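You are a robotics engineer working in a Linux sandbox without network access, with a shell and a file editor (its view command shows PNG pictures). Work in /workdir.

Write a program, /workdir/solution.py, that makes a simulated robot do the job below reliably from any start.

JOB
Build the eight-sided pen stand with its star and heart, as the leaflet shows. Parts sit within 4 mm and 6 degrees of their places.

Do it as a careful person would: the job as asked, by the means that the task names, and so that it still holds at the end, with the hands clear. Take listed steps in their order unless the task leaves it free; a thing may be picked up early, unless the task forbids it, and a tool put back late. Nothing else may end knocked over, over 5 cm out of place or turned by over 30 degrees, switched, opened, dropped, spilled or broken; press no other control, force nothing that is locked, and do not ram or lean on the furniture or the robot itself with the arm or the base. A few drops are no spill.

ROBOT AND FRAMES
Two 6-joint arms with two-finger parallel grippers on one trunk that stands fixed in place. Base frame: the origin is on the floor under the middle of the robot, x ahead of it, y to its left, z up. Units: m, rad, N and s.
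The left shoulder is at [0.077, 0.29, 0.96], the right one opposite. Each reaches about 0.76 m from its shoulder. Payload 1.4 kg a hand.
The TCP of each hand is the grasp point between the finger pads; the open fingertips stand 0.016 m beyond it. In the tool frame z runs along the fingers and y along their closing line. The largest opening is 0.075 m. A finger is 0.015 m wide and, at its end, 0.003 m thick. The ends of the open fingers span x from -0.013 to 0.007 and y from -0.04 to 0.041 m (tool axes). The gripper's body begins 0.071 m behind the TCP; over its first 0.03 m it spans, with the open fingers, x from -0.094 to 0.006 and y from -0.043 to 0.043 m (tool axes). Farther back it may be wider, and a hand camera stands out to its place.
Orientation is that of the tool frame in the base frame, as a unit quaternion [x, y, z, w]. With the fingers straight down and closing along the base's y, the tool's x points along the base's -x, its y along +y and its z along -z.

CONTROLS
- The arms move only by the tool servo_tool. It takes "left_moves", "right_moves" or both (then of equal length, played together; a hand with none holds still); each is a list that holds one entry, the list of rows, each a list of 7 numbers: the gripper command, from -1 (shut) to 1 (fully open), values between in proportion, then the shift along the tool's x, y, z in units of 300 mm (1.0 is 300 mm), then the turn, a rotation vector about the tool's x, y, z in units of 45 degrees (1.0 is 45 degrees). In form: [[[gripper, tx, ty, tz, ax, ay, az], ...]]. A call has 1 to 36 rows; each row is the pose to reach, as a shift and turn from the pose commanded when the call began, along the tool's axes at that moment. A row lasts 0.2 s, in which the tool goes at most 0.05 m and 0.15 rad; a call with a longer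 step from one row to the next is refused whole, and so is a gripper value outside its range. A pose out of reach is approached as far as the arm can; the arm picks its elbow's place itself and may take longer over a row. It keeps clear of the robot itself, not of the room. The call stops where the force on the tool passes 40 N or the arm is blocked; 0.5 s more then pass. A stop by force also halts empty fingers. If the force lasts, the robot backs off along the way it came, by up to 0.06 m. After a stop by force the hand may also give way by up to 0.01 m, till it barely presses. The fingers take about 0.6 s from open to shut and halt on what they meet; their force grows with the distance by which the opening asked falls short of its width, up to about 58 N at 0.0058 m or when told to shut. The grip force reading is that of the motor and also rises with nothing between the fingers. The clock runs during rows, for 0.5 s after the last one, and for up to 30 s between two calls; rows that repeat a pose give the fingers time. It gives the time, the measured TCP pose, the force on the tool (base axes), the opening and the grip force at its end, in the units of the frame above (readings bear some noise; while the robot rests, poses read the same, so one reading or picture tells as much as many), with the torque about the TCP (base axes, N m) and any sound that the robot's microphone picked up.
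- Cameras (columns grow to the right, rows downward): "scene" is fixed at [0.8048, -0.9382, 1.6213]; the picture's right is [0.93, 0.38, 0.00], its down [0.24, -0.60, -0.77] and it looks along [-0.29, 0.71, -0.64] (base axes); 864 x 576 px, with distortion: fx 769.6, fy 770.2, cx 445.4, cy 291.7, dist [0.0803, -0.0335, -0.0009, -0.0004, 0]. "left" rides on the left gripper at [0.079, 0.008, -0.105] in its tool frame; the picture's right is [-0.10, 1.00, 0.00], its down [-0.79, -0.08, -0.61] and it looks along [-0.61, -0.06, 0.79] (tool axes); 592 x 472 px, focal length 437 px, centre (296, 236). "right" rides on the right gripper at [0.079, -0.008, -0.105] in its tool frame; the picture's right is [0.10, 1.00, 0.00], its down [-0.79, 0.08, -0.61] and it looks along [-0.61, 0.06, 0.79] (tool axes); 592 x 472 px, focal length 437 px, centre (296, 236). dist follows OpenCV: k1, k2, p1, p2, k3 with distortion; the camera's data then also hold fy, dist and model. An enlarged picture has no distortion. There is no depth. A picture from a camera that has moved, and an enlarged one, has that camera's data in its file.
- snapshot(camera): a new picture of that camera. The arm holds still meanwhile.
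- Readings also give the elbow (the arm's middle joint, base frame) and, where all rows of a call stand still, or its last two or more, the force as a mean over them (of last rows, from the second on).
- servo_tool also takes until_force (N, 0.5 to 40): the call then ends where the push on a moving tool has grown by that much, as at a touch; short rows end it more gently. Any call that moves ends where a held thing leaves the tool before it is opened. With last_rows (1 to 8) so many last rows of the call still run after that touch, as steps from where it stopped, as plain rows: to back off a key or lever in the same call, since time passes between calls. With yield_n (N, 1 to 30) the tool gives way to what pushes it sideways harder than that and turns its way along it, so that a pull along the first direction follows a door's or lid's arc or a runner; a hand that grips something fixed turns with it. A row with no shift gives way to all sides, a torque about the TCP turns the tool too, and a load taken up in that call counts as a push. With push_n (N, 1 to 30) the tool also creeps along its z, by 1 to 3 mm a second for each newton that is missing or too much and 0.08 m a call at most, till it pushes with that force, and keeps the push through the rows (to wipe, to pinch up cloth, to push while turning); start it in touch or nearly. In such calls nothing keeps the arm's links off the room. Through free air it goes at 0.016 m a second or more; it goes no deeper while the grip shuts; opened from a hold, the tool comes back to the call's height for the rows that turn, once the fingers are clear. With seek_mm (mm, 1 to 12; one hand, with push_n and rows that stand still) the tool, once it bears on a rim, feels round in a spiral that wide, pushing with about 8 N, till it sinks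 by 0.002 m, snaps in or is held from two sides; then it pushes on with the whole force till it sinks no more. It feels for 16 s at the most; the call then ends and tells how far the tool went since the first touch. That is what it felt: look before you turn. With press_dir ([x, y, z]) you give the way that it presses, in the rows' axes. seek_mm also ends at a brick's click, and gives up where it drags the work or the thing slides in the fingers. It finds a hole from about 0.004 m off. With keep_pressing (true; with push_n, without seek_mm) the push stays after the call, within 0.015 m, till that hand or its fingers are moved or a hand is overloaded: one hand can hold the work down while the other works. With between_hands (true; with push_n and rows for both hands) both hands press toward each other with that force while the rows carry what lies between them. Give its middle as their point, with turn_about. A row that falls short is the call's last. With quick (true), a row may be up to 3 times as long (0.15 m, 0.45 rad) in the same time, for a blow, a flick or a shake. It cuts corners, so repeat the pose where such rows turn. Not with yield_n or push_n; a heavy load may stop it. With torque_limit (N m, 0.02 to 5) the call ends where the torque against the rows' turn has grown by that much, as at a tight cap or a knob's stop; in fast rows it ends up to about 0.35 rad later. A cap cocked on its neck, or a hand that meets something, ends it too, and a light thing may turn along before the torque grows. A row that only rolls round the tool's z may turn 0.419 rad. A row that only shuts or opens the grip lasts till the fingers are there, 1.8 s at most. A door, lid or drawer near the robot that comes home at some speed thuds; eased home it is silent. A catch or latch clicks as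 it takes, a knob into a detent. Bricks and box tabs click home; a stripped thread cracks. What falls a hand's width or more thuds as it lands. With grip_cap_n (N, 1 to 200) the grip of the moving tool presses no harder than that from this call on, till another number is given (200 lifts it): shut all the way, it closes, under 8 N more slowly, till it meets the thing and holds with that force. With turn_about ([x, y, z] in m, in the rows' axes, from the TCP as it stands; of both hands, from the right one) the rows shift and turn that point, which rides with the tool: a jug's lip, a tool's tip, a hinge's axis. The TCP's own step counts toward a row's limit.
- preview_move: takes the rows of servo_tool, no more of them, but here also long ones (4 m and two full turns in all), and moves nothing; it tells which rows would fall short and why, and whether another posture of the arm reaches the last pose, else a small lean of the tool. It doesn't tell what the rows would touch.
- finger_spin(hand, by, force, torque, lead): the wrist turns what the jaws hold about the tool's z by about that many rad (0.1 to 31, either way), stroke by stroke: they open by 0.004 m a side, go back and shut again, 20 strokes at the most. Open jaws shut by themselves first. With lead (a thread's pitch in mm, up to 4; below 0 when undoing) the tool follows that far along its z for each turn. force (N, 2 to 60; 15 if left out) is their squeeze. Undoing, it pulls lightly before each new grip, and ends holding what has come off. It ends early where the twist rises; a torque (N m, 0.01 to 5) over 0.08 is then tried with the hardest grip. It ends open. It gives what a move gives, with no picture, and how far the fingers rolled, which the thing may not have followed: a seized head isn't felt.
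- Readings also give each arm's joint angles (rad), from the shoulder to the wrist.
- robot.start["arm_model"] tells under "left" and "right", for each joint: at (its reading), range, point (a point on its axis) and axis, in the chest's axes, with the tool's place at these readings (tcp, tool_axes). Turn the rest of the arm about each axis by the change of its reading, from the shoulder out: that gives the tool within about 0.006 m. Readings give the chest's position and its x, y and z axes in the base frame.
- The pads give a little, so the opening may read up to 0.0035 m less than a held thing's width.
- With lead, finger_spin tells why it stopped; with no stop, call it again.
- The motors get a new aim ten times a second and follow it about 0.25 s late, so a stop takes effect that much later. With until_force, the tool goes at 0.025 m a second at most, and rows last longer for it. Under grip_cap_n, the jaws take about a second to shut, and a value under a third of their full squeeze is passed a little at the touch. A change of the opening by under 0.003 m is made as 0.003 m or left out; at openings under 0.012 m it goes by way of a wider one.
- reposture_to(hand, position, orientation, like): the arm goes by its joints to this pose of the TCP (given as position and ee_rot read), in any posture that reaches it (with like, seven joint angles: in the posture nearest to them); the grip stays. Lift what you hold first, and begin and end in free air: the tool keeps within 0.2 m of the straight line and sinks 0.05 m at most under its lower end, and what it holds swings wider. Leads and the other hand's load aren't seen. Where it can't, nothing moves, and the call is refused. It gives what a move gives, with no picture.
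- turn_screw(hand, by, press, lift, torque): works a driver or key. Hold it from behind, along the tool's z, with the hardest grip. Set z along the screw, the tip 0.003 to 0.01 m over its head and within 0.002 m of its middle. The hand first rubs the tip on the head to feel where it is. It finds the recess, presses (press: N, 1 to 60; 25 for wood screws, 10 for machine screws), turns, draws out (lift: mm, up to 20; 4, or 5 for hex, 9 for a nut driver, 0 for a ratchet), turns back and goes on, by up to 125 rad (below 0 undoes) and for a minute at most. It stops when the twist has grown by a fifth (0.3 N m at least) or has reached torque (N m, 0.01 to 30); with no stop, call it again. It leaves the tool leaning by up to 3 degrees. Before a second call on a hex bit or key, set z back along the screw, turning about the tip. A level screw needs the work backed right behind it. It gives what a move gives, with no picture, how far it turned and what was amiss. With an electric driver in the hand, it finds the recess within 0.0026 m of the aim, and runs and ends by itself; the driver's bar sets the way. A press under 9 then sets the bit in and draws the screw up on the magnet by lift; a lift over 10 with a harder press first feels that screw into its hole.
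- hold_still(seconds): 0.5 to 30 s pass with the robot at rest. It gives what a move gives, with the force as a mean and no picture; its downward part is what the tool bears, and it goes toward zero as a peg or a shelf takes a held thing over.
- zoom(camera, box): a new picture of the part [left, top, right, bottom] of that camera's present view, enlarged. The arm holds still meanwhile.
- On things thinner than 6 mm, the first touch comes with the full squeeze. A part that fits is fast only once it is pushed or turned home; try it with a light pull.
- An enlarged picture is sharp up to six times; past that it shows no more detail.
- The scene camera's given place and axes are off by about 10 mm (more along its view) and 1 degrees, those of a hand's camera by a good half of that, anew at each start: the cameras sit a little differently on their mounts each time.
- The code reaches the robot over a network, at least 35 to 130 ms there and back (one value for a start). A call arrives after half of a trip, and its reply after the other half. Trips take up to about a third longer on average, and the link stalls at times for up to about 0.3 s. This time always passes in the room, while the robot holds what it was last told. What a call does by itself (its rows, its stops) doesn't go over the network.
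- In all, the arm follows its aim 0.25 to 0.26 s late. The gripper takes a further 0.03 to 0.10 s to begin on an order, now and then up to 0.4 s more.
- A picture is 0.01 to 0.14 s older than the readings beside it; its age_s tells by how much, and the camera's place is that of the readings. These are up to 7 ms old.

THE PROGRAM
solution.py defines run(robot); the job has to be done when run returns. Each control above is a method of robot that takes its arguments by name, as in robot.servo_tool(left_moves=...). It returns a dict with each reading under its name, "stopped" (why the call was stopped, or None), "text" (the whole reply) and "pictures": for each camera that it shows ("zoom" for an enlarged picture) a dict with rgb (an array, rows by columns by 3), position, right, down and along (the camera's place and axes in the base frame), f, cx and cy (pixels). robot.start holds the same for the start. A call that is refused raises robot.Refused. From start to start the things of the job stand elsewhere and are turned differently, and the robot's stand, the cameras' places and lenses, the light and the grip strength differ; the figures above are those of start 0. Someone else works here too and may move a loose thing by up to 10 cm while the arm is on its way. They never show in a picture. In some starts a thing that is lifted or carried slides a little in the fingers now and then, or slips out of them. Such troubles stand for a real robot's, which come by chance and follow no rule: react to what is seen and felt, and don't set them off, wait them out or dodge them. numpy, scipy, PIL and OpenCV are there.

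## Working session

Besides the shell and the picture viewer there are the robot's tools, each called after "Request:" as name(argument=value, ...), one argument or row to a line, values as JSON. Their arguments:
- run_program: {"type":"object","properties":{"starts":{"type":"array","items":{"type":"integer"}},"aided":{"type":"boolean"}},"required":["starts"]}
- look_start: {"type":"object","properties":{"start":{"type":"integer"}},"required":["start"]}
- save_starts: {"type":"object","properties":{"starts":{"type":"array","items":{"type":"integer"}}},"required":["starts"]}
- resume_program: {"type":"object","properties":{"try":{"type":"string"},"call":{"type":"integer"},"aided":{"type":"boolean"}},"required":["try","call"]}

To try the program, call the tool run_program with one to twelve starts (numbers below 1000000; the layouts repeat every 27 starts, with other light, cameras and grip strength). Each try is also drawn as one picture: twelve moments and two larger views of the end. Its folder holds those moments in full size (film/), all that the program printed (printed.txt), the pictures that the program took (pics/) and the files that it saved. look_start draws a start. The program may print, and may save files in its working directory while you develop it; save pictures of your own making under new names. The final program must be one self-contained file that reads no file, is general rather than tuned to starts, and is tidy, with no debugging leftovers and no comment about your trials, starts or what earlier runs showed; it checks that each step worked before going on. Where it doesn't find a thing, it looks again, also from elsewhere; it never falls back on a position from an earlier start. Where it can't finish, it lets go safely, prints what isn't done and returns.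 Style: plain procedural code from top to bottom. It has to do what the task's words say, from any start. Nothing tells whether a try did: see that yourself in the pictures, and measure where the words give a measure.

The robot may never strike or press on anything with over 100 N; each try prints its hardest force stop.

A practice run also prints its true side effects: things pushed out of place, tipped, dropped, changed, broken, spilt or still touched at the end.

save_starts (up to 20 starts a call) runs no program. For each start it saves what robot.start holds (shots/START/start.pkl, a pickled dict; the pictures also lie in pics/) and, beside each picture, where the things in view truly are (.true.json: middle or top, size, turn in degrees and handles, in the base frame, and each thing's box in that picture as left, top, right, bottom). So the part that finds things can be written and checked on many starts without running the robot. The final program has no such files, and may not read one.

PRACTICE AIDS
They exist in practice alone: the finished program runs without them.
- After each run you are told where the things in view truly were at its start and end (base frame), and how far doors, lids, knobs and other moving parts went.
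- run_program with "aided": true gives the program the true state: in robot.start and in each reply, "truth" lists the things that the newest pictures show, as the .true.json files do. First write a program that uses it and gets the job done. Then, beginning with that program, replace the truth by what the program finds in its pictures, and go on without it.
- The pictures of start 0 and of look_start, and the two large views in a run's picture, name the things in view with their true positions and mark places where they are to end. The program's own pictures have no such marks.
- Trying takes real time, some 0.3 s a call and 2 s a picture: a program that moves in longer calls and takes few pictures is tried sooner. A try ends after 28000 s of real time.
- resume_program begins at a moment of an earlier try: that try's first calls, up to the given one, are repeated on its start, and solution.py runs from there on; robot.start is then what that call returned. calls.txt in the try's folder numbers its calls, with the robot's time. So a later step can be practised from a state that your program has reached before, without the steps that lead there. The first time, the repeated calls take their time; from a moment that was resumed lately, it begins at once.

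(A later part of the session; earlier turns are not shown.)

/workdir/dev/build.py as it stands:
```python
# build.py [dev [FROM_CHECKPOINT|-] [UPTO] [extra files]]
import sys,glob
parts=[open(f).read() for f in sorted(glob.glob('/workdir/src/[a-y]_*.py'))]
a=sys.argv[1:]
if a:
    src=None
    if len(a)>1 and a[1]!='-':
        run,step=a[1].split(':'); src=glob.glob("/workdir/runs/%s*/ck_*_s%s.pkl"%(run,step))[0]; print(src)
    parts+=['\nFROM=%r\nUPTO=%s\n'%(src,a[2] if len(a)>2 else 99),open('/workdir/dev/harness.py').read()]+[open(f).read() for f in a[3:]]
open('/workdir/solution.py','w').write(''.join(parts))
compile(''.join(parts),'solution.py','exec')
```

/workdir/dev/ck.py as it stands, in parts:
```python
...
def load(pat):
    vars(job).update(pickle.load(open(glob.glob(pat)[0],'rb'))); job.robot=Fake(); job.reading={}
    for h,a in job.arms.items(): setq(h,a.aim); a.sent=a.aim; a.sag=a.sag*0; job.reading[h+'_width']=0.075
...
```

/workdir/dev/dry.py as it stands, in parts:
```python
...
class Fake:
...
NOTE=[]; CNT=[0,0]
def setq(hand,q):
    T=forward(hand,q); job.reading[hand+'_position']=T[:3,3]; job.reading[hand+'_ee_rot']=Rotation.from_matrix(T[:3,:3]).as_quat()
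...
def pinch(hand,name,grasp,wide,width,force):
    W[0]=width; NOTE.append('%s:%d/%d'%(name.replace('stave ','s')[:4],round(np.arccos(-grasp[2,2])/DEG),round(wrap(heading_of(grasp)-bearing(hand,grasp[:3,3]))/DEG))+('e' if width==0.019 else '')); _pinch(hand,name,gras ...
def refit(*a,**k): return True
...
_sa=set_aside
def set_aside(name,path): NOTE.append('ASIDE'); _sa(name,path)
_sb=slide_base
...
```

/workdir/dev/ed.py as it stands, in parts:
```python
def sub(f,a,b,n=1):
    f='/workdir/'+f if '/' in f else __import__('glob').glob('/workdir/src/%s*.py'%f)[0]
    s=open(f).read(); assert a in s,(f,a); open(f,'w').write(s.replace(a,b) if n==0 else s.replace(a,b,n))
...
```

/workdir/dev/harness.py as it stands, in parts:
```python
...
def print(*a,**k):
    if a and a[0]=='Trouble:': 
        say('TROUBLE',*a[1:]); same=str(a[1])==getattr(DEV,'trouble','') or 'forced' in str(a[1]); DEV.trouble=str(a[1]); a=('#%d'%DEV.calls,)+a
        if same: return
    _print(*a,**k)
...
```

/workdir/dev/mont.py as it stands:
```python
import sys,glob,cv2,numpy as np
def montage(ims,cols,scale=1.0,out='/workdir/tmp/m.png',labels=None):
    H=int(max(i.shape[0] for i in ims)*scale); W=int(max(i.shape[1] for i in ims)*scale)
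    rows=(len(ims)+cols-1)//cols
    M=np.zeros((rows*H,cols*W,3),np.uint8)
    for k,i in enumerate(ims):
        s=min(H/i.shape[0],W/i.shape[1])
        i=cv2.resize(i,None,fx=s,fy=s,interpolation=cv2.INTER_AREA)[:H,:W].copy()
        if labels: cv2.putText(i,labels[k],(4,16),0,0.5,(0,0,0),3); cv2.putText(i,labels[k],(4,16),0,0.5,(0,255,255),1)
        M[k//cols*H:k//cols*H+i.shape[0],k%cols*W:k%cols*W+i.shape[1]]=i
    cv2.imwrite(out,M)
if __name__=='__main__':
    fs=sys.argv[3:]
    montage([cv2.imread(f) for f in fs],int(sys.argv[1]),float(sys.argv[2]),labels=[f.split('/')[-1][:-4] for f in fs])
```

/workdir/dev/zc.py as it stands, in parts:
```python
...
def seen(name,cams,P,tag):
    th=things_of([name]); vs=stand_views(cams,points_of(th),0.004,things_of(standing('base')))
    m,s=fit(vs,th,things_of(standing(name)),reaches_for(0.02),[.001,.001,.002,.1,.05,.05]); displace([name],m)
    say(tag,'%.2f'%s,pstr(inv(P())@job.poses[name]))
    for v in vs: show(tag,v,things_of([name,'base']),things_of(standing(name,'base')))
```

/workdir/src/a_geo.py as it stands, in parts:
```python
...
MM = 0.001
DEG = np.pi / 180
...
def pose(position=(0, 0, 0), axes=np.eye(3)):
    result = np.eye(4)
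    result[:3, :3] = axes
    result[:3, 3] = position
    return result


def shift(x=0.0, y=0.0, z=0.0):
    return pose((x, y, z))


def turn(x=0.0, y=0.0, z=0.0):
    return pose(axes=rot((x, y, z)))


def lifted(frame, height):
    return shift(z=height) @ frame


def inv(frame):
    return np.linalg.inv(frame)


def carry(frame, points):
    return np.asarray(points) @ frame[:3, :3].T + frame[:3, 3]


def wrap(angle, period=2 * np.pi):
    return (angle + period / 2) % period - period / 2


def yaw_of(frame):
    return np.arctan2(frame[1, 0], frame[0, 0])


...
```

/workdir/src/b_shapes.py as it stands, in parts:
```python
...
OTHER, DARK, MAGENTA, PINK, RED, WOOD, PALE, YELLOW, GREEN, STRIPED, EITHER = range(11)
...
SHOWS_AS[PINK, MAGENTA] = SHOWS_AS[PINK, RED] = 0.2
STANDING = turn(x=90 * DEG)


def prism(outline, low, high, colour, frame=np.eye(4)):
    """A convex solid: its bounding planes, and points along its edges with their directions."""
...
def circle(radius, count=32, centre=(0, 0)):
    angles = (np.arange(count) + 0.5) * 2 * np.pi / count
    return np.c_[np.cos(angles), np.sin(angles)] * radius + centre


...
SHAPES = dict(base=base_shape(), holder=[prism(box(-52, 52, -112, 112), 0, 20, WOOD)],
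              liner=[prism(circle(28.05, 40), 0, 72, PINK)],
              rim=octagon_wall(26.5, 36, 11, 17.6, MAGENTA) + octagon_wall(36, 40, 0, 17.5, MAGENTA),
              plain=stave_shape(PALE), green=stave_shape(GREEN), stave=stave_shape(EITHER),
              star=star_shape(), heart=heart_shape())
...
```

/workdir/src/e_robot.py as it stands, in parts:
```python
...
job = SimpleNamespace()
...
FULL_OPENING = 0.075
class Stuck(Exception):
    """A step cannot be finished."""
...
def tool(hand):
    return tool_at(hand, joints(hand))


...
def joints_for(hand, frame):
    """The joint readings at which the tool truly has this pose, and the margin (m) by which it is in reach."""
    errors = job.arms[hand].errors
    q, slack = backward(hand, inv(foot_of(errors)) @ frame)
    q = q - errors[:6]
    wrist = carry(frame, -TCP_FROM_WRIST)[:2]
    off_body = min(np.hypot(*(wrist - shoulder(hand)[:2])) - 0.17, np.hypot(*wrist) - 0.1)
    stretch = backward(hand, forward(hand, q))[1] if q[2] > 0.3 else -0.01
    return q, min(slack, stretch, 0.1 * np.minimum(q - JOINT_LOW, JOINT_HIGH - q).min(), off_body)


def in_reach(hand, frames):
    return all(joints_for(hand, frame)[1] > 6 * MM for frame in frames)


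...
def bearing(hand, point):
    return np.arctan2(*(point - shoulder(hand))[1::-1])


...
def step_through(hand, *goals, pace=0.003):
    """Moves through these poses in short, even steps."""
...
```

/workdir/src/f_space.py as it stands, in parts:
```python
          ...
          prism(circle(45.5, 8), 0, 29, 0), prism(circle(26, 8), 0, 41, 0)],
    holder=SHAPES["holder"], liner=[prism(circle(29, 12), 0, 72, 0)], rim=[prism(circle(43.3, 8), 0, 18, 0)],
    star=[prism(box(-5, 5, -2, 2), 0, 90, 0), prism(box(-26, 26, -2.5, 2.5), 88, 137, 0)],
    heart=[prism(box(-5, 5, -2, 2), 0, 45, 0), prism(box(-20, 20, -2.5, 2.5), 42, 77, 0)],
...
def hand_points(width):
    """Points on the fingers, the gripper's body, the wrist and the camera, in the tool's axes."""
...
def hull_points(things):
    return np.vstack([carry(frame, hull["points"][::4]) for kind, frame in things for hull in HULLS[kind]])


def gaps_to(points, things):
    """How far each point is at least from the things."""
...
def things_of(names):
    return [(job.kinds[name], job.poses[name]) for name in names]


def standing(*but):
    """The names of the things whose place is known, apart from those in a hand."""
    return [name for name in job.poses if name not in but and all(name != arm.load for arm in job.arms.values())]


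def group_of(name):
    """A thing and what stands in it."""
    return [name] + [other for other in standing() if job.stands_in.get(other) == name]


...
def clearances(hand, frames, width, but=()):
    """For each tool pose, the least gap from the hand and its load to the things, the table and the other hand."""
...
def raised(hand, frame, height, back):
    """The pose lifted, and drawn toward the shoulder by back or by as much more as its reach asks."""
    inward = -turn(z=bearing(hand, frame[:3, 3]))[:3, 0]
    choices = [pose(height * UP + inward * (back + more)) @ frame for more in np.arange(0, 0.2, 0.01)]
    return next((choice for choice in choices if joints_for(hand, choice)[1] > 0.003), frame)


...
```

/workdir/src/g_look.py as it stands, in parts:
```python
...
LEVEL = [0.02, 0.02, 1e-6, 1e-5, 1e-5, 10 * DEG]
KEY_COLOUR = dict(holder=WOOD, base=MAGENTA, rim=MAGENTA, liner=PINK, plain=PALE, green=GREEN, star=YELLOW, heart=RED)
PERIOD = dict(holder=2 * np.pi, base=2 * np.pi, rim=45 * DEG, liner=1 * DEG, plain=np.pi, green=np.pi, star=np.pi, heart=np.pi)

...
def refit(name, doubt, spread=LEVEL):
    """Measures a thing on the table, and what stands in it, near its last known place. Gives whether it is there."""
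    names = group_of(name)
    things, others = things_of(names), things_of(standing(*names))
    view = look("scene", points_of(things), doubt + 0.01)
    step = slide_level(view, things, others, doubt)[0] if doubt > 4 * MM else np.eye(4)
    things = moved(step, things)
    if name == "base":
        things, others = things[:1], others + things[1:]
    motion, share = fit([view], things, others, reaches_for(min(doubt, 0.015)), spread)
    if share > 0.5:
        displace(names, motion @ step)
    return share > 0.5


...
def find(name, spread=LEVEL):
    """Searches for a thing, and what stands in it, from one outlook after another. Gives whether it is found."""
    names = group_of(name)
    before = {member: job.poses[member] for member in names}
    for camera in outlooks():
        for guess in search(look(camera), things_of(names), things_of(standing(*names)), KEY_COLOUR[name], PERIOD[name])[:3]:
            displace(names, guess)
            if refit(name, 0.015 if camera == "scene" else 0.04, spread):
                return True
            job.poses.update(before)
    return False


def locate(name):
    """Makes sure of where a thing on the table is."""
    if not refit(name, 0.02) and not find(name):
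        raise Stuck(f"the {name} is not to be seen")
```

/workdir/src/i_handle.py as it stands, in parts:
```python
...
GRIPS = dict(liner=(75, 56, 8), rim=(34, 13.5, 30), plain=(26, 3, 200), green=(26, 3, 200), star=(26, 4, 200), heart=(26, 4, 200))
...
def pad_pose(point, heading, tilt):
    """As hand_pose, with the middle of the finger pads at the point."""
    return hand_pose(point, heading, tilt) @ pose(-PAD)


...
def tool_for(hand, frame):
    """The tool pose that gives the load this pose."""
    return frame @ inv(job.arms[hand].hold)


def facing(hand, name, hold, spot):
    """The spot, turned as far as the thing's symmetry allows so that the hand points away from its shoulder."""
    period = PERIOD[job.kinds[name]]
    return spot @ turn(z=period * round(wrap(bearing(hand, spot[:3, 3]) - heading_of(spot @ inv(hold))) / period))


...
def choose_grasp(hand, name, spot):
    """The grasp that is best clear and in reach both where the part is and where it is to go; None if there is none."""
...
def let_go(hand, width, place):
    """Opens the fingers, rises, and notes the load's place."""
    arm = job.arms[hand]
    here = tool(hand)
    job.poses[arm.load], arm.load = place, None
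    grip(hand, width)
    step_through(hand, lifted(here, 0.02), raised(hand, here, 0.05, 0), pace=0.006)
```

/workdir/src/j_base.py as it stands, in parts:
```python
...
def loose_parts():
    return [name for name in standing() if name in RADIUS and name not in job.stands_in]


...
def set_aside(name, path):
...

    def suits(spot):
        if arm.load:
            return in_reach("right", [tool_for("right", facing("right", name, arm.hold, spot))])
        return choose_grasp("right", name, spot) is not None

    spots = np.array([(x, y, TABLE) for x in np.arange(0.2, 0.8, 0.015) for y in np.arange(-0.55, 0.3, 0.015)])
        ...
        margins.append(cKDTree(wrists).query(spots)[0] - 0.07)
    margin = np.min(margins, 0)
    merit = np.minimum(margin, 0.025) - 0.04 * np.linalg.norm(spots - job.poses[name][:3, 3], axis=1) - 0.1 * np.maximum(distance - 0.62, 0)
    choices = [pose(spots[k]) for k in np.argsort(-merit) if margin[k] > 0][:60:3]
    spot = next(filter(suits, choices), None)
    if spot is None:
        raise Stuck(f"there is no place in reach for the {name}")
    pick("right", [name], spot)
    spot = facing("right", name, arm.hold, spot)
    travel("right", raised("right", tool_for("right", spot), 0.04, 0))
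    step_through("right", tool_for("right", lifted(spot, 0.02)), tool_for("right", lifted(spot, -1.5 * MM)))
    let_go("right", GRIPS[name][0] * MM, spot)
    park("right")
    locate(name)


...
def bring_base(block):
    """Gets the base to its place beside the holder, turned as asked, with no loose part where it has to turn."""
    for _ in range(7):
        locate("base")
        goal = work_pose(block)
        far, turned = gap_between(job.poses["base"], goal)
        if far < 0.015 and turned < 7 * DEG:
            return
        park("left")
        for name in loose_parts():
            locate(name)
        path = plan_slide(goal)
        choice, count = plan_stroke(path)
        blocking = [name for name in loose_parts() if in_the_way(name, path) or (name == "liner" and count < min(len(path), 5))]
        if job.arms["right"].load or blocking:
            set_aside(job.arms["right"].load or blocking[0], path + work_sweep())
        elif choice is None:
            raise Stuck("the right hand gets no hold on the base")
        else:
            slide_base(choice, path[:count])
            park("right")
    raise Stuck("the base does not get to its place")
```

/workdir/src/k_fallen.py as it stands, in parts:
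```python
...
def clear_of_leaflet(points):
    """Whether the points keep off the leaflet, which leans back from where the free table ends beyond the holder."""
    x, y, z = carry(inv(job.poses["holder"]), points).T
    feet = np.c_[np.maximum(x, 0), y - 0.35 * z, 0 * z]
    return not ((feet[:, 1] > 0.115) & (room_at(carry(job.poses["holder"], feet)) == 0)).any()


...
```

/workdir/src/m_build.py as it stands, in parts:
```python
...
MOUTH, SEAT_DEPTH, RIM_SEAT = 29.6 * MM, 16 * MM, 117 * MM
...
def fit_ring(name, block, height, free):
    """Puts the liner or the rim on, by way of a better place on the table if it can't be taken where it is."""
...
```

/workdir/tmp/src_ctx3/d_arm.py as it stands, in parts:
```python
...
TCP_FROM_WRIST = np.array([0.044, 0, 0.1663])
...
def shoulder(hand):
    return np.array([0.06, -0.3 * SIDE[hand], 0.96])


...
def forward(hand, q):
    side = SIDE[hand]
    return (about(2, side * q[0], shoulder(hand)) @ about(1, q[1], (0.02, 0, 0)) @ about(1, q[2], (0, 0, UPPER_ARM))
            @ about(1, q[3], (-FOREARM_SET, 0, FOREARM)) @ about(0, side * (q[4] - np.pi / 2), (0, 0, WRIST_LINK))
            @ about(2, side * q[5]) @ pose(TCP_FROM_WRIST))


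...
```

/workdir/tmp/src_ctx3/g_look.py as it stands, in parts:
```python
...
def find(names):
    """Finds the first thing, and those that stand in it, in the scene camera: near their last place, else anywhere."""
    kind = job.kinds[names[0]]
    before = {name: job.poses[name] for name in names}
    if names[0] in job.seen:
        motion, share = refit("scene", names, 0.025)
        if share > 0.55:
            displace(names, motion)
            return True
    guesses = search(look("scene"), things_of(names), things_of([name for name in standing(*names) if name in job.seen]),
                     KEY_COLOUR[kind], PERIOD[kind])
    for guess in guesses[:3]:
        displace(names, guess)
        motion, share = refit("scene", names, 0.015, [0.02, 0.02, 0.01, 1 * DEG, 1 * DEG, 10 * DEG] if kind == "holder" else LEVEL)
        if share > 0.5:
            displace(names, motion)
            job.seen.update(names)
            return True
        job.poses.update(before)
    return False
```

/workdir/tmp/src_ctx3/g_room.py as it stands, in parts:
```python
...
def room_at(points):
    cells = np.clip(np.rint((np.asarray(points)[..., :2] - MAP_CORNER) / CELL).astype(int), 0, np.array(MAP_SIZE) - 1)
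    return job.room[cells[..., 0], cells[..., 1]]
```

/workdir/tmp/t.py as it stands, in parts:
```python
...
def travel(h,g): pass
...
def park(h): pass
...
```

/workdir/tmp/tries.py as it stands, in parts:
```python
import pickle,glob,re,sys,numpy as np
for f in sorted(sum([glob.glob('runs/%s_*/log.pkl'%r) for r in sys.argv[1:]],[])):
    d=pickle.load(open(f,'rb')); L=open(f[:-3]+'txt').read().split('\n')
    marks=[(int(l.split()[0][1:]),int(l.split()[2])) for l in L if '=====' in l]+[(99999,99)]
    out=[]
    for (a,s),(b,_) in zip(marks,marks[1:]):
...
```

```bash
cd /workdir; sed -n 1,200p runs/043_start164/log.txt | grep -n -B6 -A6 "OUT OF REACH" | cut -c1-200; echo; for f in $(grep -l "left the tool\|SOUND" runs/*/log.txt); do echo $f $(grep -m2 "left the tool\|SOUND" $f | cut -c1-110 | tr '\n' ' '); done | grep -v "^runs/039" | tail -40
```

```text
13-#20   sight True 0.94
14-#22   sight True 0.93
15-#24   sight True 0.94
16-#27   sight True 0.91
17-#29   sight True 0.90
18-#31   sight True 0.86
19:#32 OUT OF REACH
20-#32 TROUBLE the right arm was stopped: out of reach
21-#32 REGROUP
22-#36   refit holder True 0.98 (-2.6 -0.1 0.1 | -0.0 -0.0 -3.6)
23-#36   find holder True
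24-#39   refit liner True 1.00 (0.6 -0.1 -0.0 | 0.0 0.0 -4.4)
25-#39   find liner True

runs/022_start9/log.txt #414 STOP stopped in row 27 (left hand): the held thing left the tool; the commanded pose is now the measured #414 TROUBLE the left arm was stopped: stopped in row 27 (left hand): the held thing left the tool; the comman
runs/023_start6/log.txt #166 SOUND heard: thud
runs/024_start12/log.txt #206 STOP stopped in row 25 (left hand): the held thing left the tool; the commanded pose is now the measured #206 SOUND heard: thud
runs/025_start19/log.txt #370 STOP stopped in row 28 (left hand): the held thing left the tool; the commanded pose is now the measured #370 TROUBLE the left arm was stopped: stopped in row 28 (left hand): the held thing left the tool; the comman
runs/025_start39/log.txt #489 SOUND heard: thud, thud
runs/031_start19/log.txt #629 SOUND heard: thud
runs/036_start82/log.txt #223 SOUND heard: thud #318 SOUND heard: thud
runs/036_start84/log.txt #141 SOUND heard: thud, thud #523 SOUND heard: thud, thud, thud
runs/036_start86/log.txt #426 SOUND heard: thud, thud
runs/036_start93/log.txt #196 SOUND heard: thud #351 SOUND heard: thud
runs/037_start81/log.txt #94 SOUND heard: thud
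runs/037_start85/log.txt #254 SOUND heard: thud #586 SOUND heard: thud
runs/037_start88/log.txt #193 SOUND heard: thud, thud #429 SOUND heard: thud
runs/038_start108/log.txt #261 SOUND heard: thud #688 SOUND heard: thud, thud, thud
runs/038_start111/log.txt #63 STOP stopped in row 8 (right hand): the held thing left the tool; the commanded pose is now the measured o #63 TROUBLE the right arm was stopped: stopped in row 8 (right hand): the held thing left the tool; the comman
runs/038_start123/log.txt #181 SOUND heard: thud #708 SOUND heard: thud
runs/040_start146/log.txt #77 STOP stopped in row 8 (right hand): the held thing left the tool; the commanded pose is now the measured o #77 TROUBLE the right arm was stopped: stopped in row 8 (right hand): the held thing left the tool; the comman
```

```bash
cd /workdir && python3 tmp/tries.py 043 2>&1 | tail -15; ls runs | awk -F_ '{print $1}' | uniq -c | awk '{printf "%s:%s ", $2,$1}'
```

```text
start147   1/40  1/40  1/40  1/40  2/40  1/40  1/45  1/50  2/35  2/70
start148   1/40  1/40  2/40  1/40  1/40  1/40  1/45  2/45  1/35  1/70
start149   1/45  1/45  2/45  1/45  1/45  1/45  2/50  3/50  1/40  2/70
start150   1/45  1/45  1/45  1/45  1/45  1/45  1/50  1/50  1/35  1/70
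start151   1/40  1/40  1/40  1/40  1/35  1/40  1/45  1/45  1/35  1/70
start152   1/35  1/35  1/35  1/35  1/35  1/35  1/40  2/40  1/35  1/70
start153   1/50  1/50  1/50  1/50  1/45  1/45  4/55  1/55  1/40  1/70
start154   1/40  1/40  1/35  1/35  1/35  1/35  1/40  1/45  2/35  1/70
start162   1/45  1/45  1/45  1/45  1/45  1/45  1/50  1/50  1/35  2/70
start163   1/35  1/35  1/35  2/35  1/35  1/35  1/40  1/40  3/35  1/70
start164   1/35  1/35  1/35  1/35  1/35  1/35  1/40  1/40  1/35  1/70
start165   1/35  1/35  1/35  1/35  1/35  1/35  1/40  1/40  1/35  2/70
002:1 003:1 004:1 005:1 006:1 007:1 008:1 009:1 010:1 011:1 012:1 013:1 014:1 015:1 016:1 017:1 018:1 019:1 020:1 021:4 022:8 023:12 024:12 025:10 026:1 027:1 028:1 029:1 030:1 031:1 032:1 033:12 034:1 035:1 036:6 037:6 038:6 039:1 040:12 041:1 042:1 043:12 
```

```bash
cd /workdir && sed -n 30,36p runs/043_start164/calls.txt | cut -c1-330; python3 - <<'E'
import pickle,numpy as np
np.set_printoptions(precision=2,suppress=True,linewidth=200)
L=pickle.load(open('runs/043_start164/log.pkl','rb'))
for e in L:
    if e['n']==32: print(e['by'],e['q0'],e['q']); print(e['path'][::3])
E
```

```text
30 57.2 s servo_tool
31 57.3 s zoom
32 61.8 s servo_tool
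33 64.6 s servo_tool
34 70.4 s servo_tool
35 70.4 s zoom
36 85.3 s zoom
['attempt', 'survey', 'learn_arm', 'travel', 'play'] [ 0.49  0.43  1.49  0.84  1.28 -0.53] [ 1.16  0.23  2.27 -0.14  2.32  0.5 ]
[[ 0.5   0.41  1.5   0.83  1.29 -0.52]
 [ 0.52  0.4   1.52  0.8   1.33 -0.49]
 [ 0.61  0.37  1.64  0.66  1.48 -0.34]
 [ 0.77  0.33  1.82  0.42  1.72 -0.09]
 [ 0.95  0.27  2.03  0.16  2.    0.18]
 [ 1.11  0.23  2.21 -0.07  2.25  0.43]
 [ 1.21  0.2   2.33 -0.21  2.4   0.58]
 [ 1.23  0.22  2.36 -0.27  2.43  0.61]
 [ 1.23  0.45  2.41 -0.53  2.43  0.61]]
```

```bash
cd /workdir && cat > tmp/oor.py <<'E'
exec(open('dev/lib.py').read())
import glob
np.set_printoptions(precision=3,suppress=True,linewidth=200)
L=pickle.load(open('runs/043_start164/log.pkl','rb'))
for e in L:
    if e['n']==32:
        for q in list(e['path'][15::2])+[e['q']]:
            T=forward('right',q); w=carry(T,-TCP_FROM_WRIST); print(q,T[:3,3],w,np.hypot(*w[:2]))
rows=[]
for f in sorted(glob.glob('runs/04[03]_*/log.pkl')):
    for e in pickle.load(open(f,'rb')):
        for q in e['path']:
            T=forward(e['hand'],q); w=carry(T,-TCP_FROM_WRIST)
            rows.append((np.hypot(*w[:2]),f[5:17],e['n'],e['hand'],e['by'][-3],w))
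rows.sort(key=lambda r:r[0]); seen=set()
for r in rows:
    if r[1:3] not in seen:
        seen.add(r[1:3]); print(r)
        if len(seen)>8: break
E
python3 tmp/oor.py
```

```text
[ 1.11   0.228  2.212 -0.068  2.251  0.429] [0.321 0.022 0.886] [0.209 0.    1.015] 0.20910119746259753
[ 1.184  0.207  2.298 -0.176  2.366  0.544] [0.303 0.025 0.888] [ 0.182 -0.002  1.006] 0.18154646701742058
[ 1.223  0.195  2.343 -0.233  2.427  0.605] [0.294 0.025 0.889] [ 0.167 -0.004  1.002] 0.16734029068689835
[ 1.228  0.224  2.359 -0.27   2.434  0.613] [0.293 0.024 0.879] [ 0.166 -0.004  0.991] 0.16566803676066094
[ 1.228  0.379  2.402 -0.448  2.435  0.613] [0.292 0.022 0.832] [ 0.165 -0.004  0.946] 0.16550097890962495
[ 1.228  0.476  2.416 -0.556  2.435  0.613] [0.291 0.021 0.806] [ 0.165 -0.005  0.921] 0.1652098621609394
[ 1.16   0.227  2.271 -0.144  2.324  0.504] [0.308 0.024 0.882] [ 0.191 -0.     1.005] 0.19065843408524671
(np.float64(0.1652098621609394), '043_start164', 32, 'right', 'learn_arm', array([ 0.165, -0.005,  0.921]))
(np.float64(0.17440169013958076), '040_start142', 32, 'right', 'learn_arm', array([ 0.171, -0.032,  1.064]))
(np.float64(0.17985927040184613), '040_start142', 34, 'right', 'learn_arm', array([ 0.177, -0.03 ,  1.064]))
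(np.float64(0.1907952454240491), '043_start164', 33, 'right', 'regroup', array([ 0.191, -0.001,  1.064]))
(np.float64(0.19301464088689016), '043_start164', 34, 'right', 'park', array([ 0.193, -0.002,  1.065]))
(np.float64(0.22625586512639098), '043_start147', 17, 'left', 'learn_arm', array([0.226, 0.001, 1.127]))
(np.float64(0.22928004363214796), '043_start147', 19, 'left', 'learn_arm', array([0.229, 0.002, 1.128]))
(np.float64(0.2370648413251454), '043_start151', 189, 'left', 'insert', array([0.236, 0.02 , 1.189]))
(np.float64(0.23825211329322007), '043_start151', 183, 'left', 'pinch', array([0.238, 0.012, 1.056]))
```

```bash
cd /workdir && sed -i 's/np.hypot(\*wrist) - 0.1)/np.hypot(*wrist) - 0.19)/' src/e_robot.py && grep -n "off_body =" src/e_robot.py && ls tmp/*.py | tr '\n' ' '; cat dev/lib.py | head -20; ls shots | tr '\n' ' '
```

```text
48:    off_body = min(np.hypot(*(wrist - shoulder(hand)[:2])) - 0.17, np.hypot(*wrist) - 0.19)
tmp/a.py tmp/b.py tmp/c.py tmp/col.py tmp/drop.py tmp/drops.py tmp/e.py tmp/e1.py tmp/f.py tmp/force_drop.py tmp/fr.py tmp/geo.py tmp/ins.py tmp/keep.py tmp/mm.py tmp/nk.py tmp/o.py tmp/oor.py tmp/pp.py tmp/rect.py tmp/sag.py tmp/sag2.py tmp/sag3.py tmp/t.py tmp/t1.py tmp/t2.py tmp/t3.py tmp/t4.py tmp/t5.py tmp/t6.py tmp/tries.py tmp/views.py tmp/wr.py tmp/x1.py tmp/x2.py import sys,pickle,json,glob,time
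sys.path.insert(0,'/workdir/dev')
for _f in sorted(glob.glob('/workdir/src/[a-y]_*.py')): exec(compile(open(_f).read(),_f,'exec'))
from mont import montage
np.set_printoptions(precision=4,suppress=True,linewidth=200)
def overlay(view,things,others=[],s=1,reach=2):
    im=np.clip(view['rgb'][...,::-1]*170,0,255).astype(np.uint8)
    im=cv2.resize(im,None,fx=s,fy=s,interpolation=cv2.INTER_CUBIC)
    o=outline_of(view,things,others)
    if len(o[0])==0: return im
    f,w=find_edges(view,o,reach)
    for u,ww in zip(project(view,o[0]),w):
        cv2.circle(im,tuple((((u+0.5)*s-0.5)*16).astype(int)),16,(0,255,0) if ww>0.1 else (255,0,0),-1,cv2.LINE_AA,4)
    return im
PAL=np.array([(160,160,160),(30,30,30),(200,0,200),(180,130,255),(0,0,255),(30,90,170),(170,220,240),(0,255,255),(0,180,0)],np.uint8)
def classim(view): return PAL[view['classes']]
def truth_of(s): return json.load(open(glob.glob(f'/workdir/shots/{s}/pics/*scene.true.json')[0]))['things']
def true_things(tr):
    out=[]
    for t in tr:
0 1 10 11 12 13 14 15 16 17 18 19 2 3 4 5 6 7 8 9 
```

```bash
cd /workdir && cat tmp/views.py | head -40; timeout 550 python3 tmp/views.py 2>&1 | tail -22 | cut -c1-160
```

```text
exec(open('dev/lib.py').read())
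def setq(hand,q):
    T=forward(hand,q); job.reading[hand+'_position']=T[:3,3]; job.reading[hand+'_ee_rot']=Rotation.from_matrix(T[:3,:3]).as_quat(); job.reading[hand+'_width']=0.075
for f in sorted(glob.glob('runs/040_*/ck_*_s1.pkl')+glob.glob('runs/033_*/ck_*_s1.pkl')):
    vars(job).update(pickle.load(open(f,'rb'))); job.reading={}
    for h in('left','right'): setq(h,job.arms[h].aim)
    out=[]
    for mores in((0,10,-10,20,-20),(0,10,-10,20,-20,30,40)):
      for hand in('left','right'):
        target=np.mean([job.poses[n][:3,3] for n in('holder','base')],0)+0.04*UP; c=0
        for swing,tilt,distance in ((0, 10, 0.33), (50, 15, 0.33), (25, 30, 0.36), (-25, 25, 0.36), (-55, 5, 0.33), (0, 25, 0.31)):
            goals=[view_pose(hand,target,bearing(hand,target)+swing*DEG,(tilt+more)*DEG,distance) for more in mores]
            c+=any(joints_for(hand,g)[1]>0.01 and clearances(hand,[g],FULL_OPENING)[0]>0.045 for g in goals)
        out.append(c)
    print(f.split('/')[1][4:],out,end='; ')
start44 [6, 4, 6, 4]; start45 [5, 5, 5, 5]; start46 [6, 5, 6, 5]; start54 [6, 5, 6, 5]; start55 [6, 4, 6, 4]; start56 [6, 4, 6, 4]; start57 [6, 4, 6, 4]; start5
```

```bash
cd /workdir && timeout 550 python3 tmp/views.py 2>&1 | tr ';' '\n' | awk '{print $1,$4,$5}' | tr '\n' ' '
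```

```text
start44 6, 4] start45 5, 5] start46 6, 5] start54 6, 5] start55 6, 4] start56 6, 4] start57 6, 4] start58 5, 5] start59 4, 5] start60 6, 5] start63 6, 5] start66 6, 6] start135 6, 5] start136 6, 4] start137 6, 4] start138 6, 5] start139 5, 5] start140 5, 5] start141 6, 5] start142 6, 4] start143 6, 5] start144 6, 5] start145 6, 5] start146 5, 5]    
```

```bash
cd /workdir && ls runs/038_start111 | head -30 | tr '\n' ' '; grep -n "" runs/038_start111/log.txt | sed -n '/STOP/,+12p' | cut -c1-170 | head -24; cat tmp/mm.py; ls runs/038_start111/pics | sed -n '20,34p' | tr '\n' ' '
```

```text
calls.txt ck_0_s0.pkl ck_36_s1.pkl ck_52_s2.pkl film film.png log.txt pics printed.txt solution.py v0069_1_m.jpg v0069_2_m.jpg v0075_3_refit.jpg v0077_4_refit.jpg v0078_5_refit.jpg v0079_6_refit.jpg v0081_7_refit.jpg v0082_8_refit.jpg v0083_9_refit.jpg v0085_10_refit.jpg v0086_11_refit.jpg v0087_12_refit.jpg v0090_13_refit.jpg v0091_14_refit.jpg v0092_15_refit.jpg v0096_16_refit.jpg v0098_17_refit.jpg v0099_18_refit.jpg v0100_19_refit.jpg v0102_20_refit.jpg 40:#63 STOP stopped in row 8 (right hand): the held thing left the tool; the commanded pose is now the measured one
41:#63 TROUBLE the right arm was stopped: stopped in row 8 (right hand): the held thing left the tool; the commanded pose is now the measured one
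42:#63 REGROUP
43:#66   refit base True 0.81 (-0.0 -0.0 0.0 | -0.0 0.0 -0.0)
44:#69     restart 0.04 -> 0.12 (1.7 -17.4 0.2 | -1.6 3.6 0.0)
45:#69   measure STUCK [77.9 88.7 12. ] change (0.0 0.0 0.0 | -0.0 0.0 -0.0) err [-87.2  52.5  84.3] at (3.2 1.4 44.5 | 0.3 -0.6 0.2)
46:#69 TROUBLE the liner part is not where the right hand should hold it
47:#69 REGROUP
48:#74   refit base True 0.81 (-0.0 0.1 0.0 | -0.0 0.0 0.0)
49:#75   refit liner False 0.10 (0.0 -0.0 0.0 | 0.0 -0.0 0.0)
50:#77   refit liner False 0.22 (-0.0 -0.0 0.0 | 0.0 -0.0 0.0)
51:#78   refit liner False 0.25 (0.0 -0.0 0.0 | 0.0 -0.0 0.0)
52:#79   refit liner False 0.25 (-0.0 -0.0 0.0 | 0.0 -0.0 0.0)
import sys,cv2,glob
sys.path.insert(0,'dev'); from pics import zooms; from mont import montage
ims=[];labs=[]
for a in sys.argv[3:]:
    d,r=a.split(':'); Z=zooms('runs/'+d); lo,hi=(map(int,r.split('-')) if '-' in r else (int(r),int(r)))
    for c in Z:
        if lo<=c<=hi: ims.append(cv2.imread(Z[c])); labs.append(d[-2:]+':%d'%c)
montage(ims,int(sys.argv[1]),float(sys.argv[2]),labels=labs)
011_zoom.png 012_zoom.json 012_zoom.png 013_zoom.json 013_zoom.png 014_zoom.json 014_zoom.png 017_zoom.json 017_zoom.png 019_zoom.json 019_zoom.png 022_zoom.json 022_zoom.png 024_zoom.json 024_zoom.png 
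```

```bash
cd /workdir && python3 tmp/mm.py 2 0.7 038_start111:60-80 && python3 -c "
import cv2; im=cv2.imread('tmp/m.png'); print(im.shape)"; grep -h "liner" runs/038_start111/printed.txt | head -3; python3 - <<'E'
import glob,json
for f in sorted(glob.glob('/workdir/runs/038_start111/pics/*true.json'))[-3:]:
    for t in json.load(open(f))['things']:
        if 'liner' in t['name'] or 'base' in t['name']: print(f[-22:],t)
E
```

```text
(2015, 1208, 3)
#69 Trouble: the liner part is not where the right hand should hold it
#92 Trouble: the liner is not to be seen
#155 GAVE UP the liner is on
```

View /workdir/tmp/m.png

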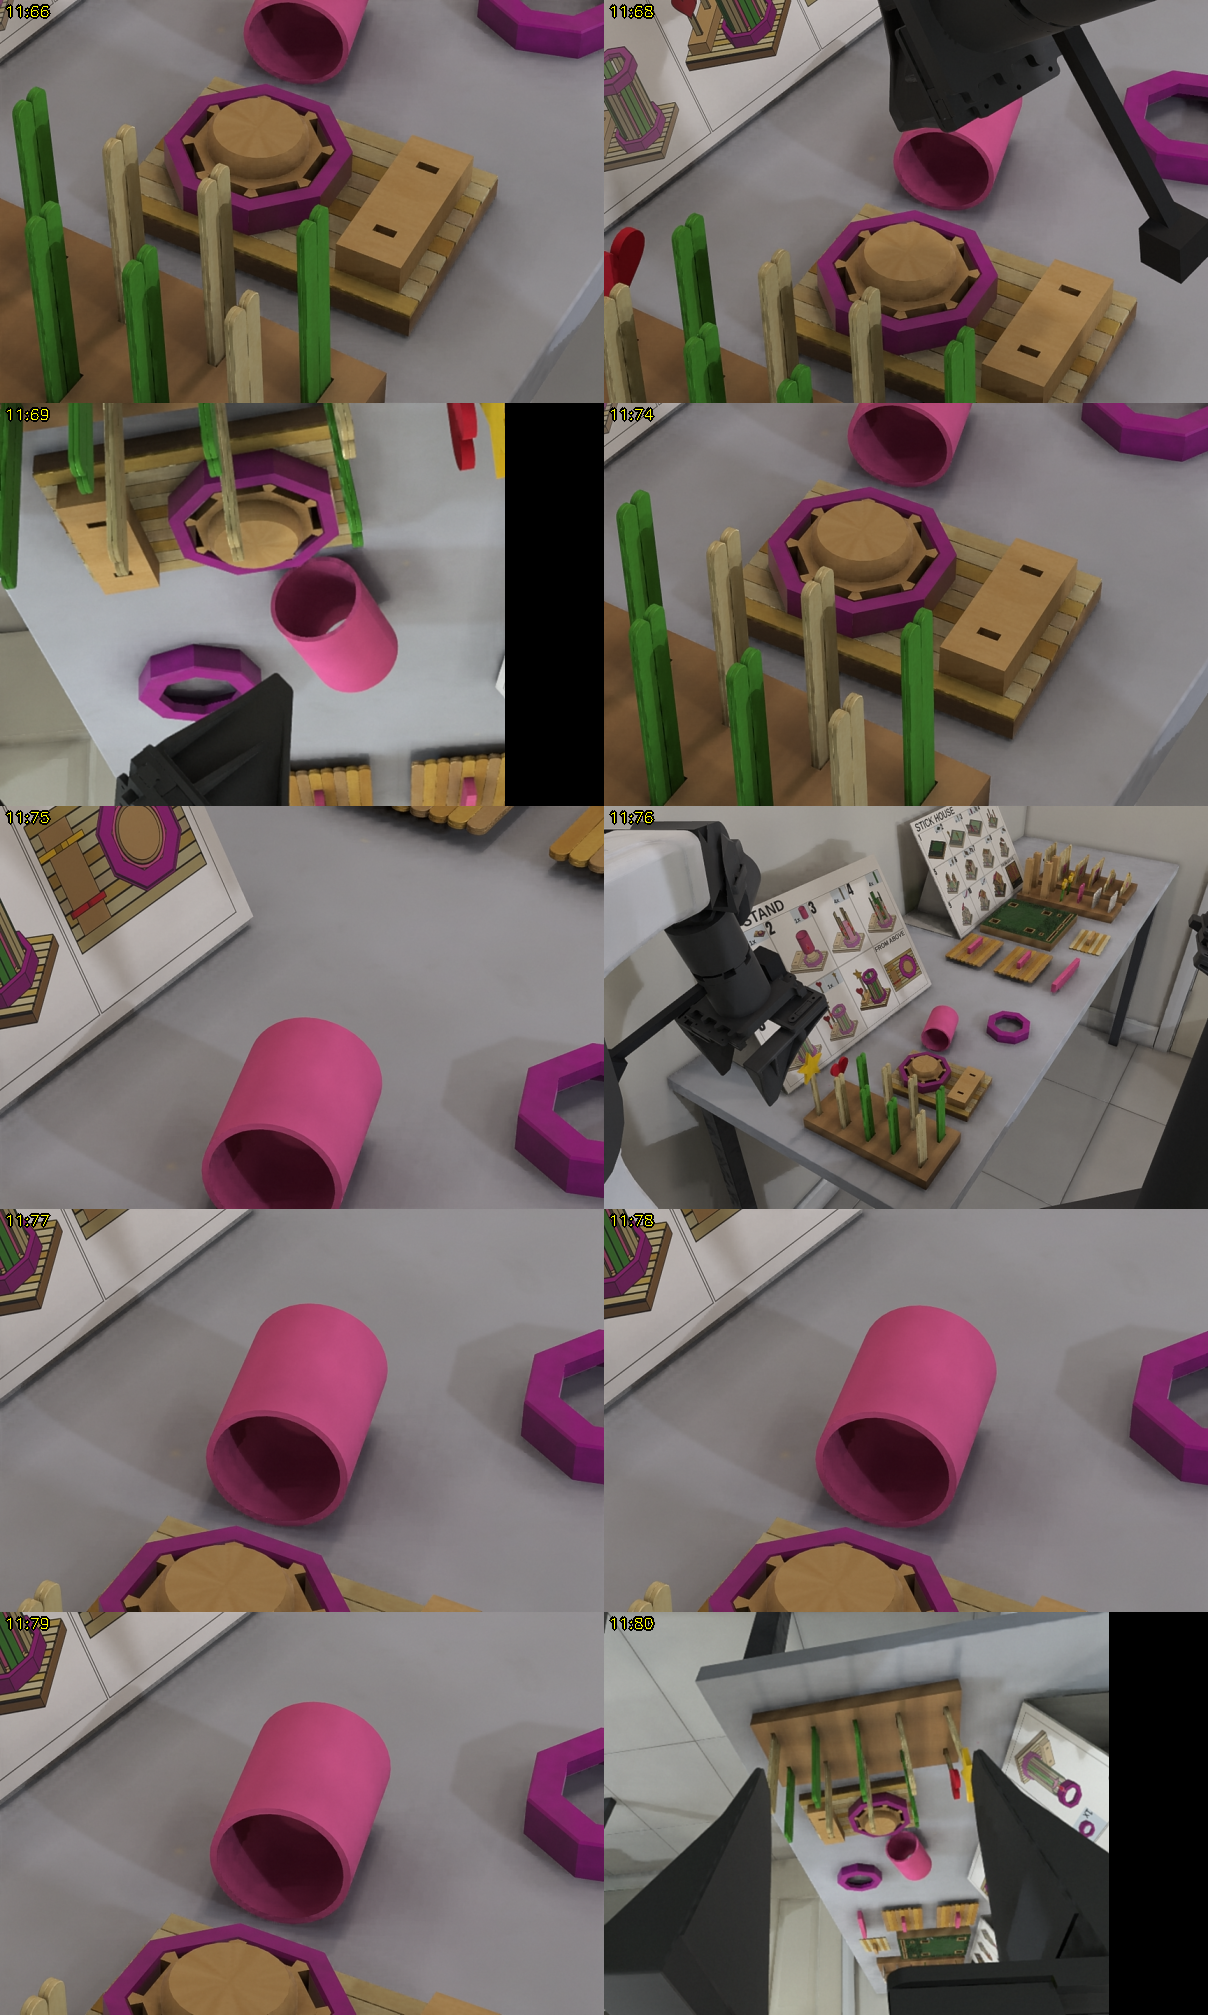

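```bash
cd /workdir && cp -r src src_before_tipped && cat dev/ed.py && cat > tmp/e.py <<'E'
exec(open('dev/ed.py').read())
sub('b_','''STANDING = turn(x=90 * DEG)
''','''STANDING = turn(x=90 * DEG)
ON_SIDE = shift(36 * MM, 0, 28 * MM) @ turn(y=-90 * DEG)
''')
sub('b_','''liner=[prism(circle(28.05, 40), 0, 72, PINK)],''','''liner=[prism(circle(28.05, 40), 0, 72, PINK)], tipped=[prism(circle(28.05, 40), 0, 72, PINK, ON_SIDE)],''')
sub('f_','''    holder=SHAPES["holder"], liner=[prism(circle(29, 12), 0, 72, 0)], rim=[prism(circle(43.3, 8), 0, 18, 0)],
''','''    holder=SHAPES["holder"], rim=[prism(circle(43.3, 8), 0, 18, 0)],
    liner=[prism(circle(29, 12), 0, 72, 0)], tipped=[prism(circle(29, 12), 0, 72, 0, ON_SIDE)],
''')
sub('g_look','''liner=PINK, plain''','''liner=PINK, tipped=PINK, plain''')
sub('g_look','''liner=1 * DEG, plain=np.pi, green=np.pi, star=np.pi, heart=np.pi)''','''liner=1 * DEG, **dict.fromkeys(("tipped", "plain", "green", "star", "heart"), np.pi))''')
sub('g_look','''    names = group_of(name)
    before =''','''    names, kind = group_of(name), job.kinds[name]
    before =''')
sub('g_look','''KEY_COLOUR[name], PERIOD[name])''','''KEY_COLOUR[kind], PERIOD[kind])''')
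sub('j_','''    def suits(spot):
        if arm.load:
            return in_reach("right", [tool_for("right", facing("right", name, arm.hold, spot))])
        return choose_grasp("right", name, spot) is not None
''','''    def ways_onto(spot):
        goals = [tool_for("right", facing("right", name, arm.hold, spot) @ turn(z=swing * DEG)) for swing in (0, 45, -45, 90, -90, 110, -110)]
        return [goal for goal in goals if is_free("right", goal, name)]

    def suits(spot):
        return ways_onto(spot) if arm.load else choose_grasp("right", name, spot) is not None
''')
sub('j_','''[:60:3]''','''[::3]''')
sub('j_','''    spot = facing("right", name, arm.hold, spot)
    travel("right", raised("right", tool_for("right", spot), 0.04, 0))
    step_through("right", tool_for("right", lifted(spot, 0.02)), tool_for("right", lifted(spot, -1.5 * MM)))
    let_go("right", GRIPS[name][0] * MM, spot)
    park("right")
    locate(name)
''','''    goal = next(iter(ways_onto(spot)), tool_for("right", facing("right", name, arm.hold, spot)))
    travel("right", raised("right", goal, 0.04, 0))
    step_through("right", lifted(goal, 0.02), lifted(goal, -1.5 * MM))
    let_go("right", GRIPS[name][0] * MM, goal @ arm.hold)
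    park("right")
    locate(name)


def stand_up():
    """Makes sure that the loose liner stands. If it has tipped over, it is taken near one end and put on the other."""
    arm = job.arms["right"]
    for job.kinds["liner"] in ("liner", "tipped"):
        if refit("liner", 0.02) or find("liner"):
            break
    else:
        raise Stuck("the liner is not to be seen")
    if job.kinds["liner"] == "liner":
        return
    park("left")
    for roll, tilt, way in product((0, 12, -12, 24, -24), range(55, 24, -5), (0, np.pi)):
        lying = job.poses["liner"] @ turn(z=way)
        grasp = lying @ shift(-0.02, 0, 0.028) @ turn(x=roll * DEG) @ pad_pose((0, 0, 0.003), 0, tilt * DEG)
        if is_free("right", grasp, "liner"):
            break
    else:
        raise Stuck("the right hand cannot reach the tipped liner")
    wide, width, force = GRIPS["liner"]
    pinch("right", "liner", grasp, wide * MM, width * MM, force)
    job.kinds["liner"], arm.load, arm.hold = "liner", "liner", inv(tool("right")) @ lying @ ON_SIDE
    step_through("right", lifted(grasp, 0.02), raised("right", grasp, 0.05, 0), pace=0.006)
    set_aside("liner", [job.poses["base"]])
''')
sub('j_','''def set_aside(''','''def is_free(hand, frame, name):
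    """Whether the open hand can come down to this pose without touching anything but the thing named."""
    return (in_reach(hand, [frame, lifted(frame, 0.03)]) and clear_of_leaflet(carry(frame, hand_points(FULL_OPENING)))
            and clearances(hand, [lifted(frame, 0.006), lifted(frame, 0.03)], FULL_OPENING, [name]).min() > 4 * MM)


def set_aside(''')
sub('j_','''    for _ in range(7):
        locate("base")
''','''    if "liner" in loose_parts() and not job.arms["right"].load:
        stand_up()
    for _ in range(7):
        locate("base")
''')
E
python3 tmp/e.py && python3 dev/build.py dev && cat > tmp/tip.py <<'E'
src=open('dev/dry.py').read().split("ims=[]")[0]; exec(src)
rng=np.random.default_rng(0); tot=[0,0,0]
for f in sorted(glob.glob('runs/043_*/ck_*_s2.pkl')):
    out=[]
    for k in range(8):
        vars(job).update(pickle.load(open(f,'rb'))); job.reading={}; job.robot=Fake()
        for h in('left','right'): setq(h,job.arms[h].aim); job.reading[h+'_width']=0.075; job.arms[h].sag*=0
        while True:
            F=pose(job.poses['liner'][:3,3]+np.r_[rng.normal(0,0.05,2),0])@turn(z=rng.uniform(0,np.pi)); P=hull_points([('tipped',F)])
            if room_at(P).min()>0 and gaps_to(P,things_of(standing('liner'))).min()>0: break
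        job.poses['liner']=F; refit=lambda n,*a: n!='liner' or (job.kinds[n]=='tipped')==(job.poses[n] is F); find=refit; NOTE.clear()
        d=np.hypot(*(F[:3,3]-shoulder('right'))[:2]); a=abs(wrap(yaw_of(F)-bearing('right',F[:3,3]),np.pi))/DEG
        try:
            stand_up(); r='ok'; tot[0]+=1
            try: fit_ring('liner',0,MOUTH,12)
            except Stuck as e: r='then '+str(e)[-22:]
        except Stuck as e: r=str(e)[-22:]; tot[1+('tipped' not in r)]+=1
        out.append('%.2f/%d %s'%(d,a,r)+''.join(n for n in NOTE if n[:2] in('LI','LO')))
    print(f[9:17],'; '.join(out),flush=True)
print(tot)
E
timeout 570 python3 tmp/tip.py
```

```text
def sub(f,a,b,n=1):
    f='/workdir/'+f if '/' in f else __import__('glob').glob('/workdir/src/%s*.py'%f)[0]
    s=open(f).read(); assert a in s,(f,a); open(f,'w').write(s.replace(a,b) if n==0 else s.replace(a,b,n))
def cut(f,a,b,new):
    f='/workdir/'+f if '/' in f else __import__('glob').glob('/workdir/src/%s*.py'%f)[0]
    s=open(f).read(); i=s.index(a); j=s.index(b,i+1) if b else len(s); open(f,'w').write(s[:i]+new+s[j:])
start147 0.62/3 ok; 0.62/24 ok; 0.69/83 reach the tipped liner; 0.55/9 ok; 0.50/61 ok; 0.58/87 ok; 0.65/10 ok; 0.66/11 ok
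start148 0.49/48 ok; 0.53/59 ok; 0.53/60 ok; 0.56/50 ok; 0.43/67 ok; 0.55/53 ok; 0.51/87 ok; 0.43/56 ok
start149 0.55/53 ok; 0.49/8 ok; 0.53/26 ok; 0.54/41 ok; 0.48/2 ok; 0.56/13 ok; 0.56/41 ok; 0.52/83 ok
start150 0.64/78 in reach for the liner; 0.67/88 reach the tipped liner; 0.64/1 in reach for the liner; 0.60/59 ok; 0.61/56 in reach for the liner; 0.70/24 in reach for the liner; 0.62/69 ok; 0.60/82 in reach for the liner
start151 0.47/23 ok; 0.46/44 ok; 0.54/40 ok; 0.50/38 ok; 0.49/57 ok; 0.47/46 ok; 0.48/61 ok; 0.47/84 ok
start152 0.65/11 ok; 0.65/29 ok; 0.57/65 ok; 0.59/74 ok; 0.60/16 ok; 0.65/69 ok; 0.64/53 ok; 0.64/23 ok
start153 0.71/21 ok; 0.63/16 ok; 0.70/82 reach the tipped liner; 0.67/70 reach the tipped liner; 0.68/69 reach the tipped liner; 0.69/76 reach the tipped liner; 0.63/32 ok; 0.66/17 ok
start154 0.67/86 reach the tipped liner; 0.62/49 ok; 0.67/63 ok; 0.68/16 ok; 0.63/24 ok; 0.64/33 ok; 0.62/69 ok; 0.58/85 ok
start162 0.64/3 ok; 0.58/11 ok; 0.62/59 ok; 0.60/49 ok; 0.61/15 ok; 0.60/34 ok; 0.62/19 ok; 0.62/20 ok
start163 0.59/76 ok; 0.52/63 ok; 0.65/19 ok; 0.53/57 ok; 0.62/78 ok; 0.61/11 ok; 0.55/8 ok; 0.51/72 ok
start164 0.53/27 ok; 0.49/65 ok; 0.44/77 ok; 0.49/33 ok; 0.47/36 ok; 0.46/24 ok; 0.54/63 ok; 0.55/26 ok
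start165 0.63/17 ok; 0.61/81 reach the tipped liner; 0.62/2 ok; 0.68/38 ok; 0.64/64 ok; 0.63/10 ok; 0.62/11 ok; 0.63/8 ok
[83, 8, 5]
```

```bash
cd /workdir && python3 dev/build.py dev 038_start111:2 3
```

```text
/workdir/runs/038_start111/ck_52_s2.pkl
```

Request:
resume_program(
  try="038_start111",
  call=52,
  aided=true,
)

```text
start 111: the program ran to its end; ended at 235 s after 83 calls; force stops 0; side effects: none; picture: runs/044_start111/film.png
truly, at the start (base frame, m): pen stand base middle [0.534, -0.014, 0.76], turned 27.0 degrees; card liner middle [0.685, -0.081, 0.776], turned 29.0 degrees; eight-sided rim middle [0.618, -0.198, 0.749], turned 109.0 degrees; card star middle [0.459, 0.18, 0.814], turned -44.0 degrees; card heart middle [0.501, 0.137, 0.784], turned -44.0 degrees; plain stave middle [0.33, 0.042, 0.803], turned -44.0 degrees; green stave middle [0.362, 0.075, 0.803], turned -44.0 degrees; plain stave middle [0.401, 0.038, 0.803], turned -44.0 degrees; green stave middle [0.369, 0.005, 0.803], turned -44.0 degrees; plain stave middle [0.432, 0.071, 0.803], turned -44.0 degrees; green stave middle [0.394, 0.109, 0.803], turned -44.0 degrees; plain stave middle [0.426, 0.142, 0.803], turned -44.0 degrees; green stave middle [0.464, 0.104, 0.803], turned -44.0 degrees; stave holder middle [0.411, 0.088, 0.75], turned -44.0 degrees; pen stand leaflet middle [0.739, 0.132, 0.873], turned -49.0 degrees
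truly, at the end (base frame, m): 
#64 STOP stopped in row 8 (right hand): the held thing left the tool; the commanded pose is now the measured one
#64 Trouble: the right arm was stopped: stopped in row 8 (right hand): the held thing left the tool; the commanded pose is now the measured one
#135 FINAL 1 parts; off: ['cali r1 a-27 z30 t179']
#135 end 153s
```

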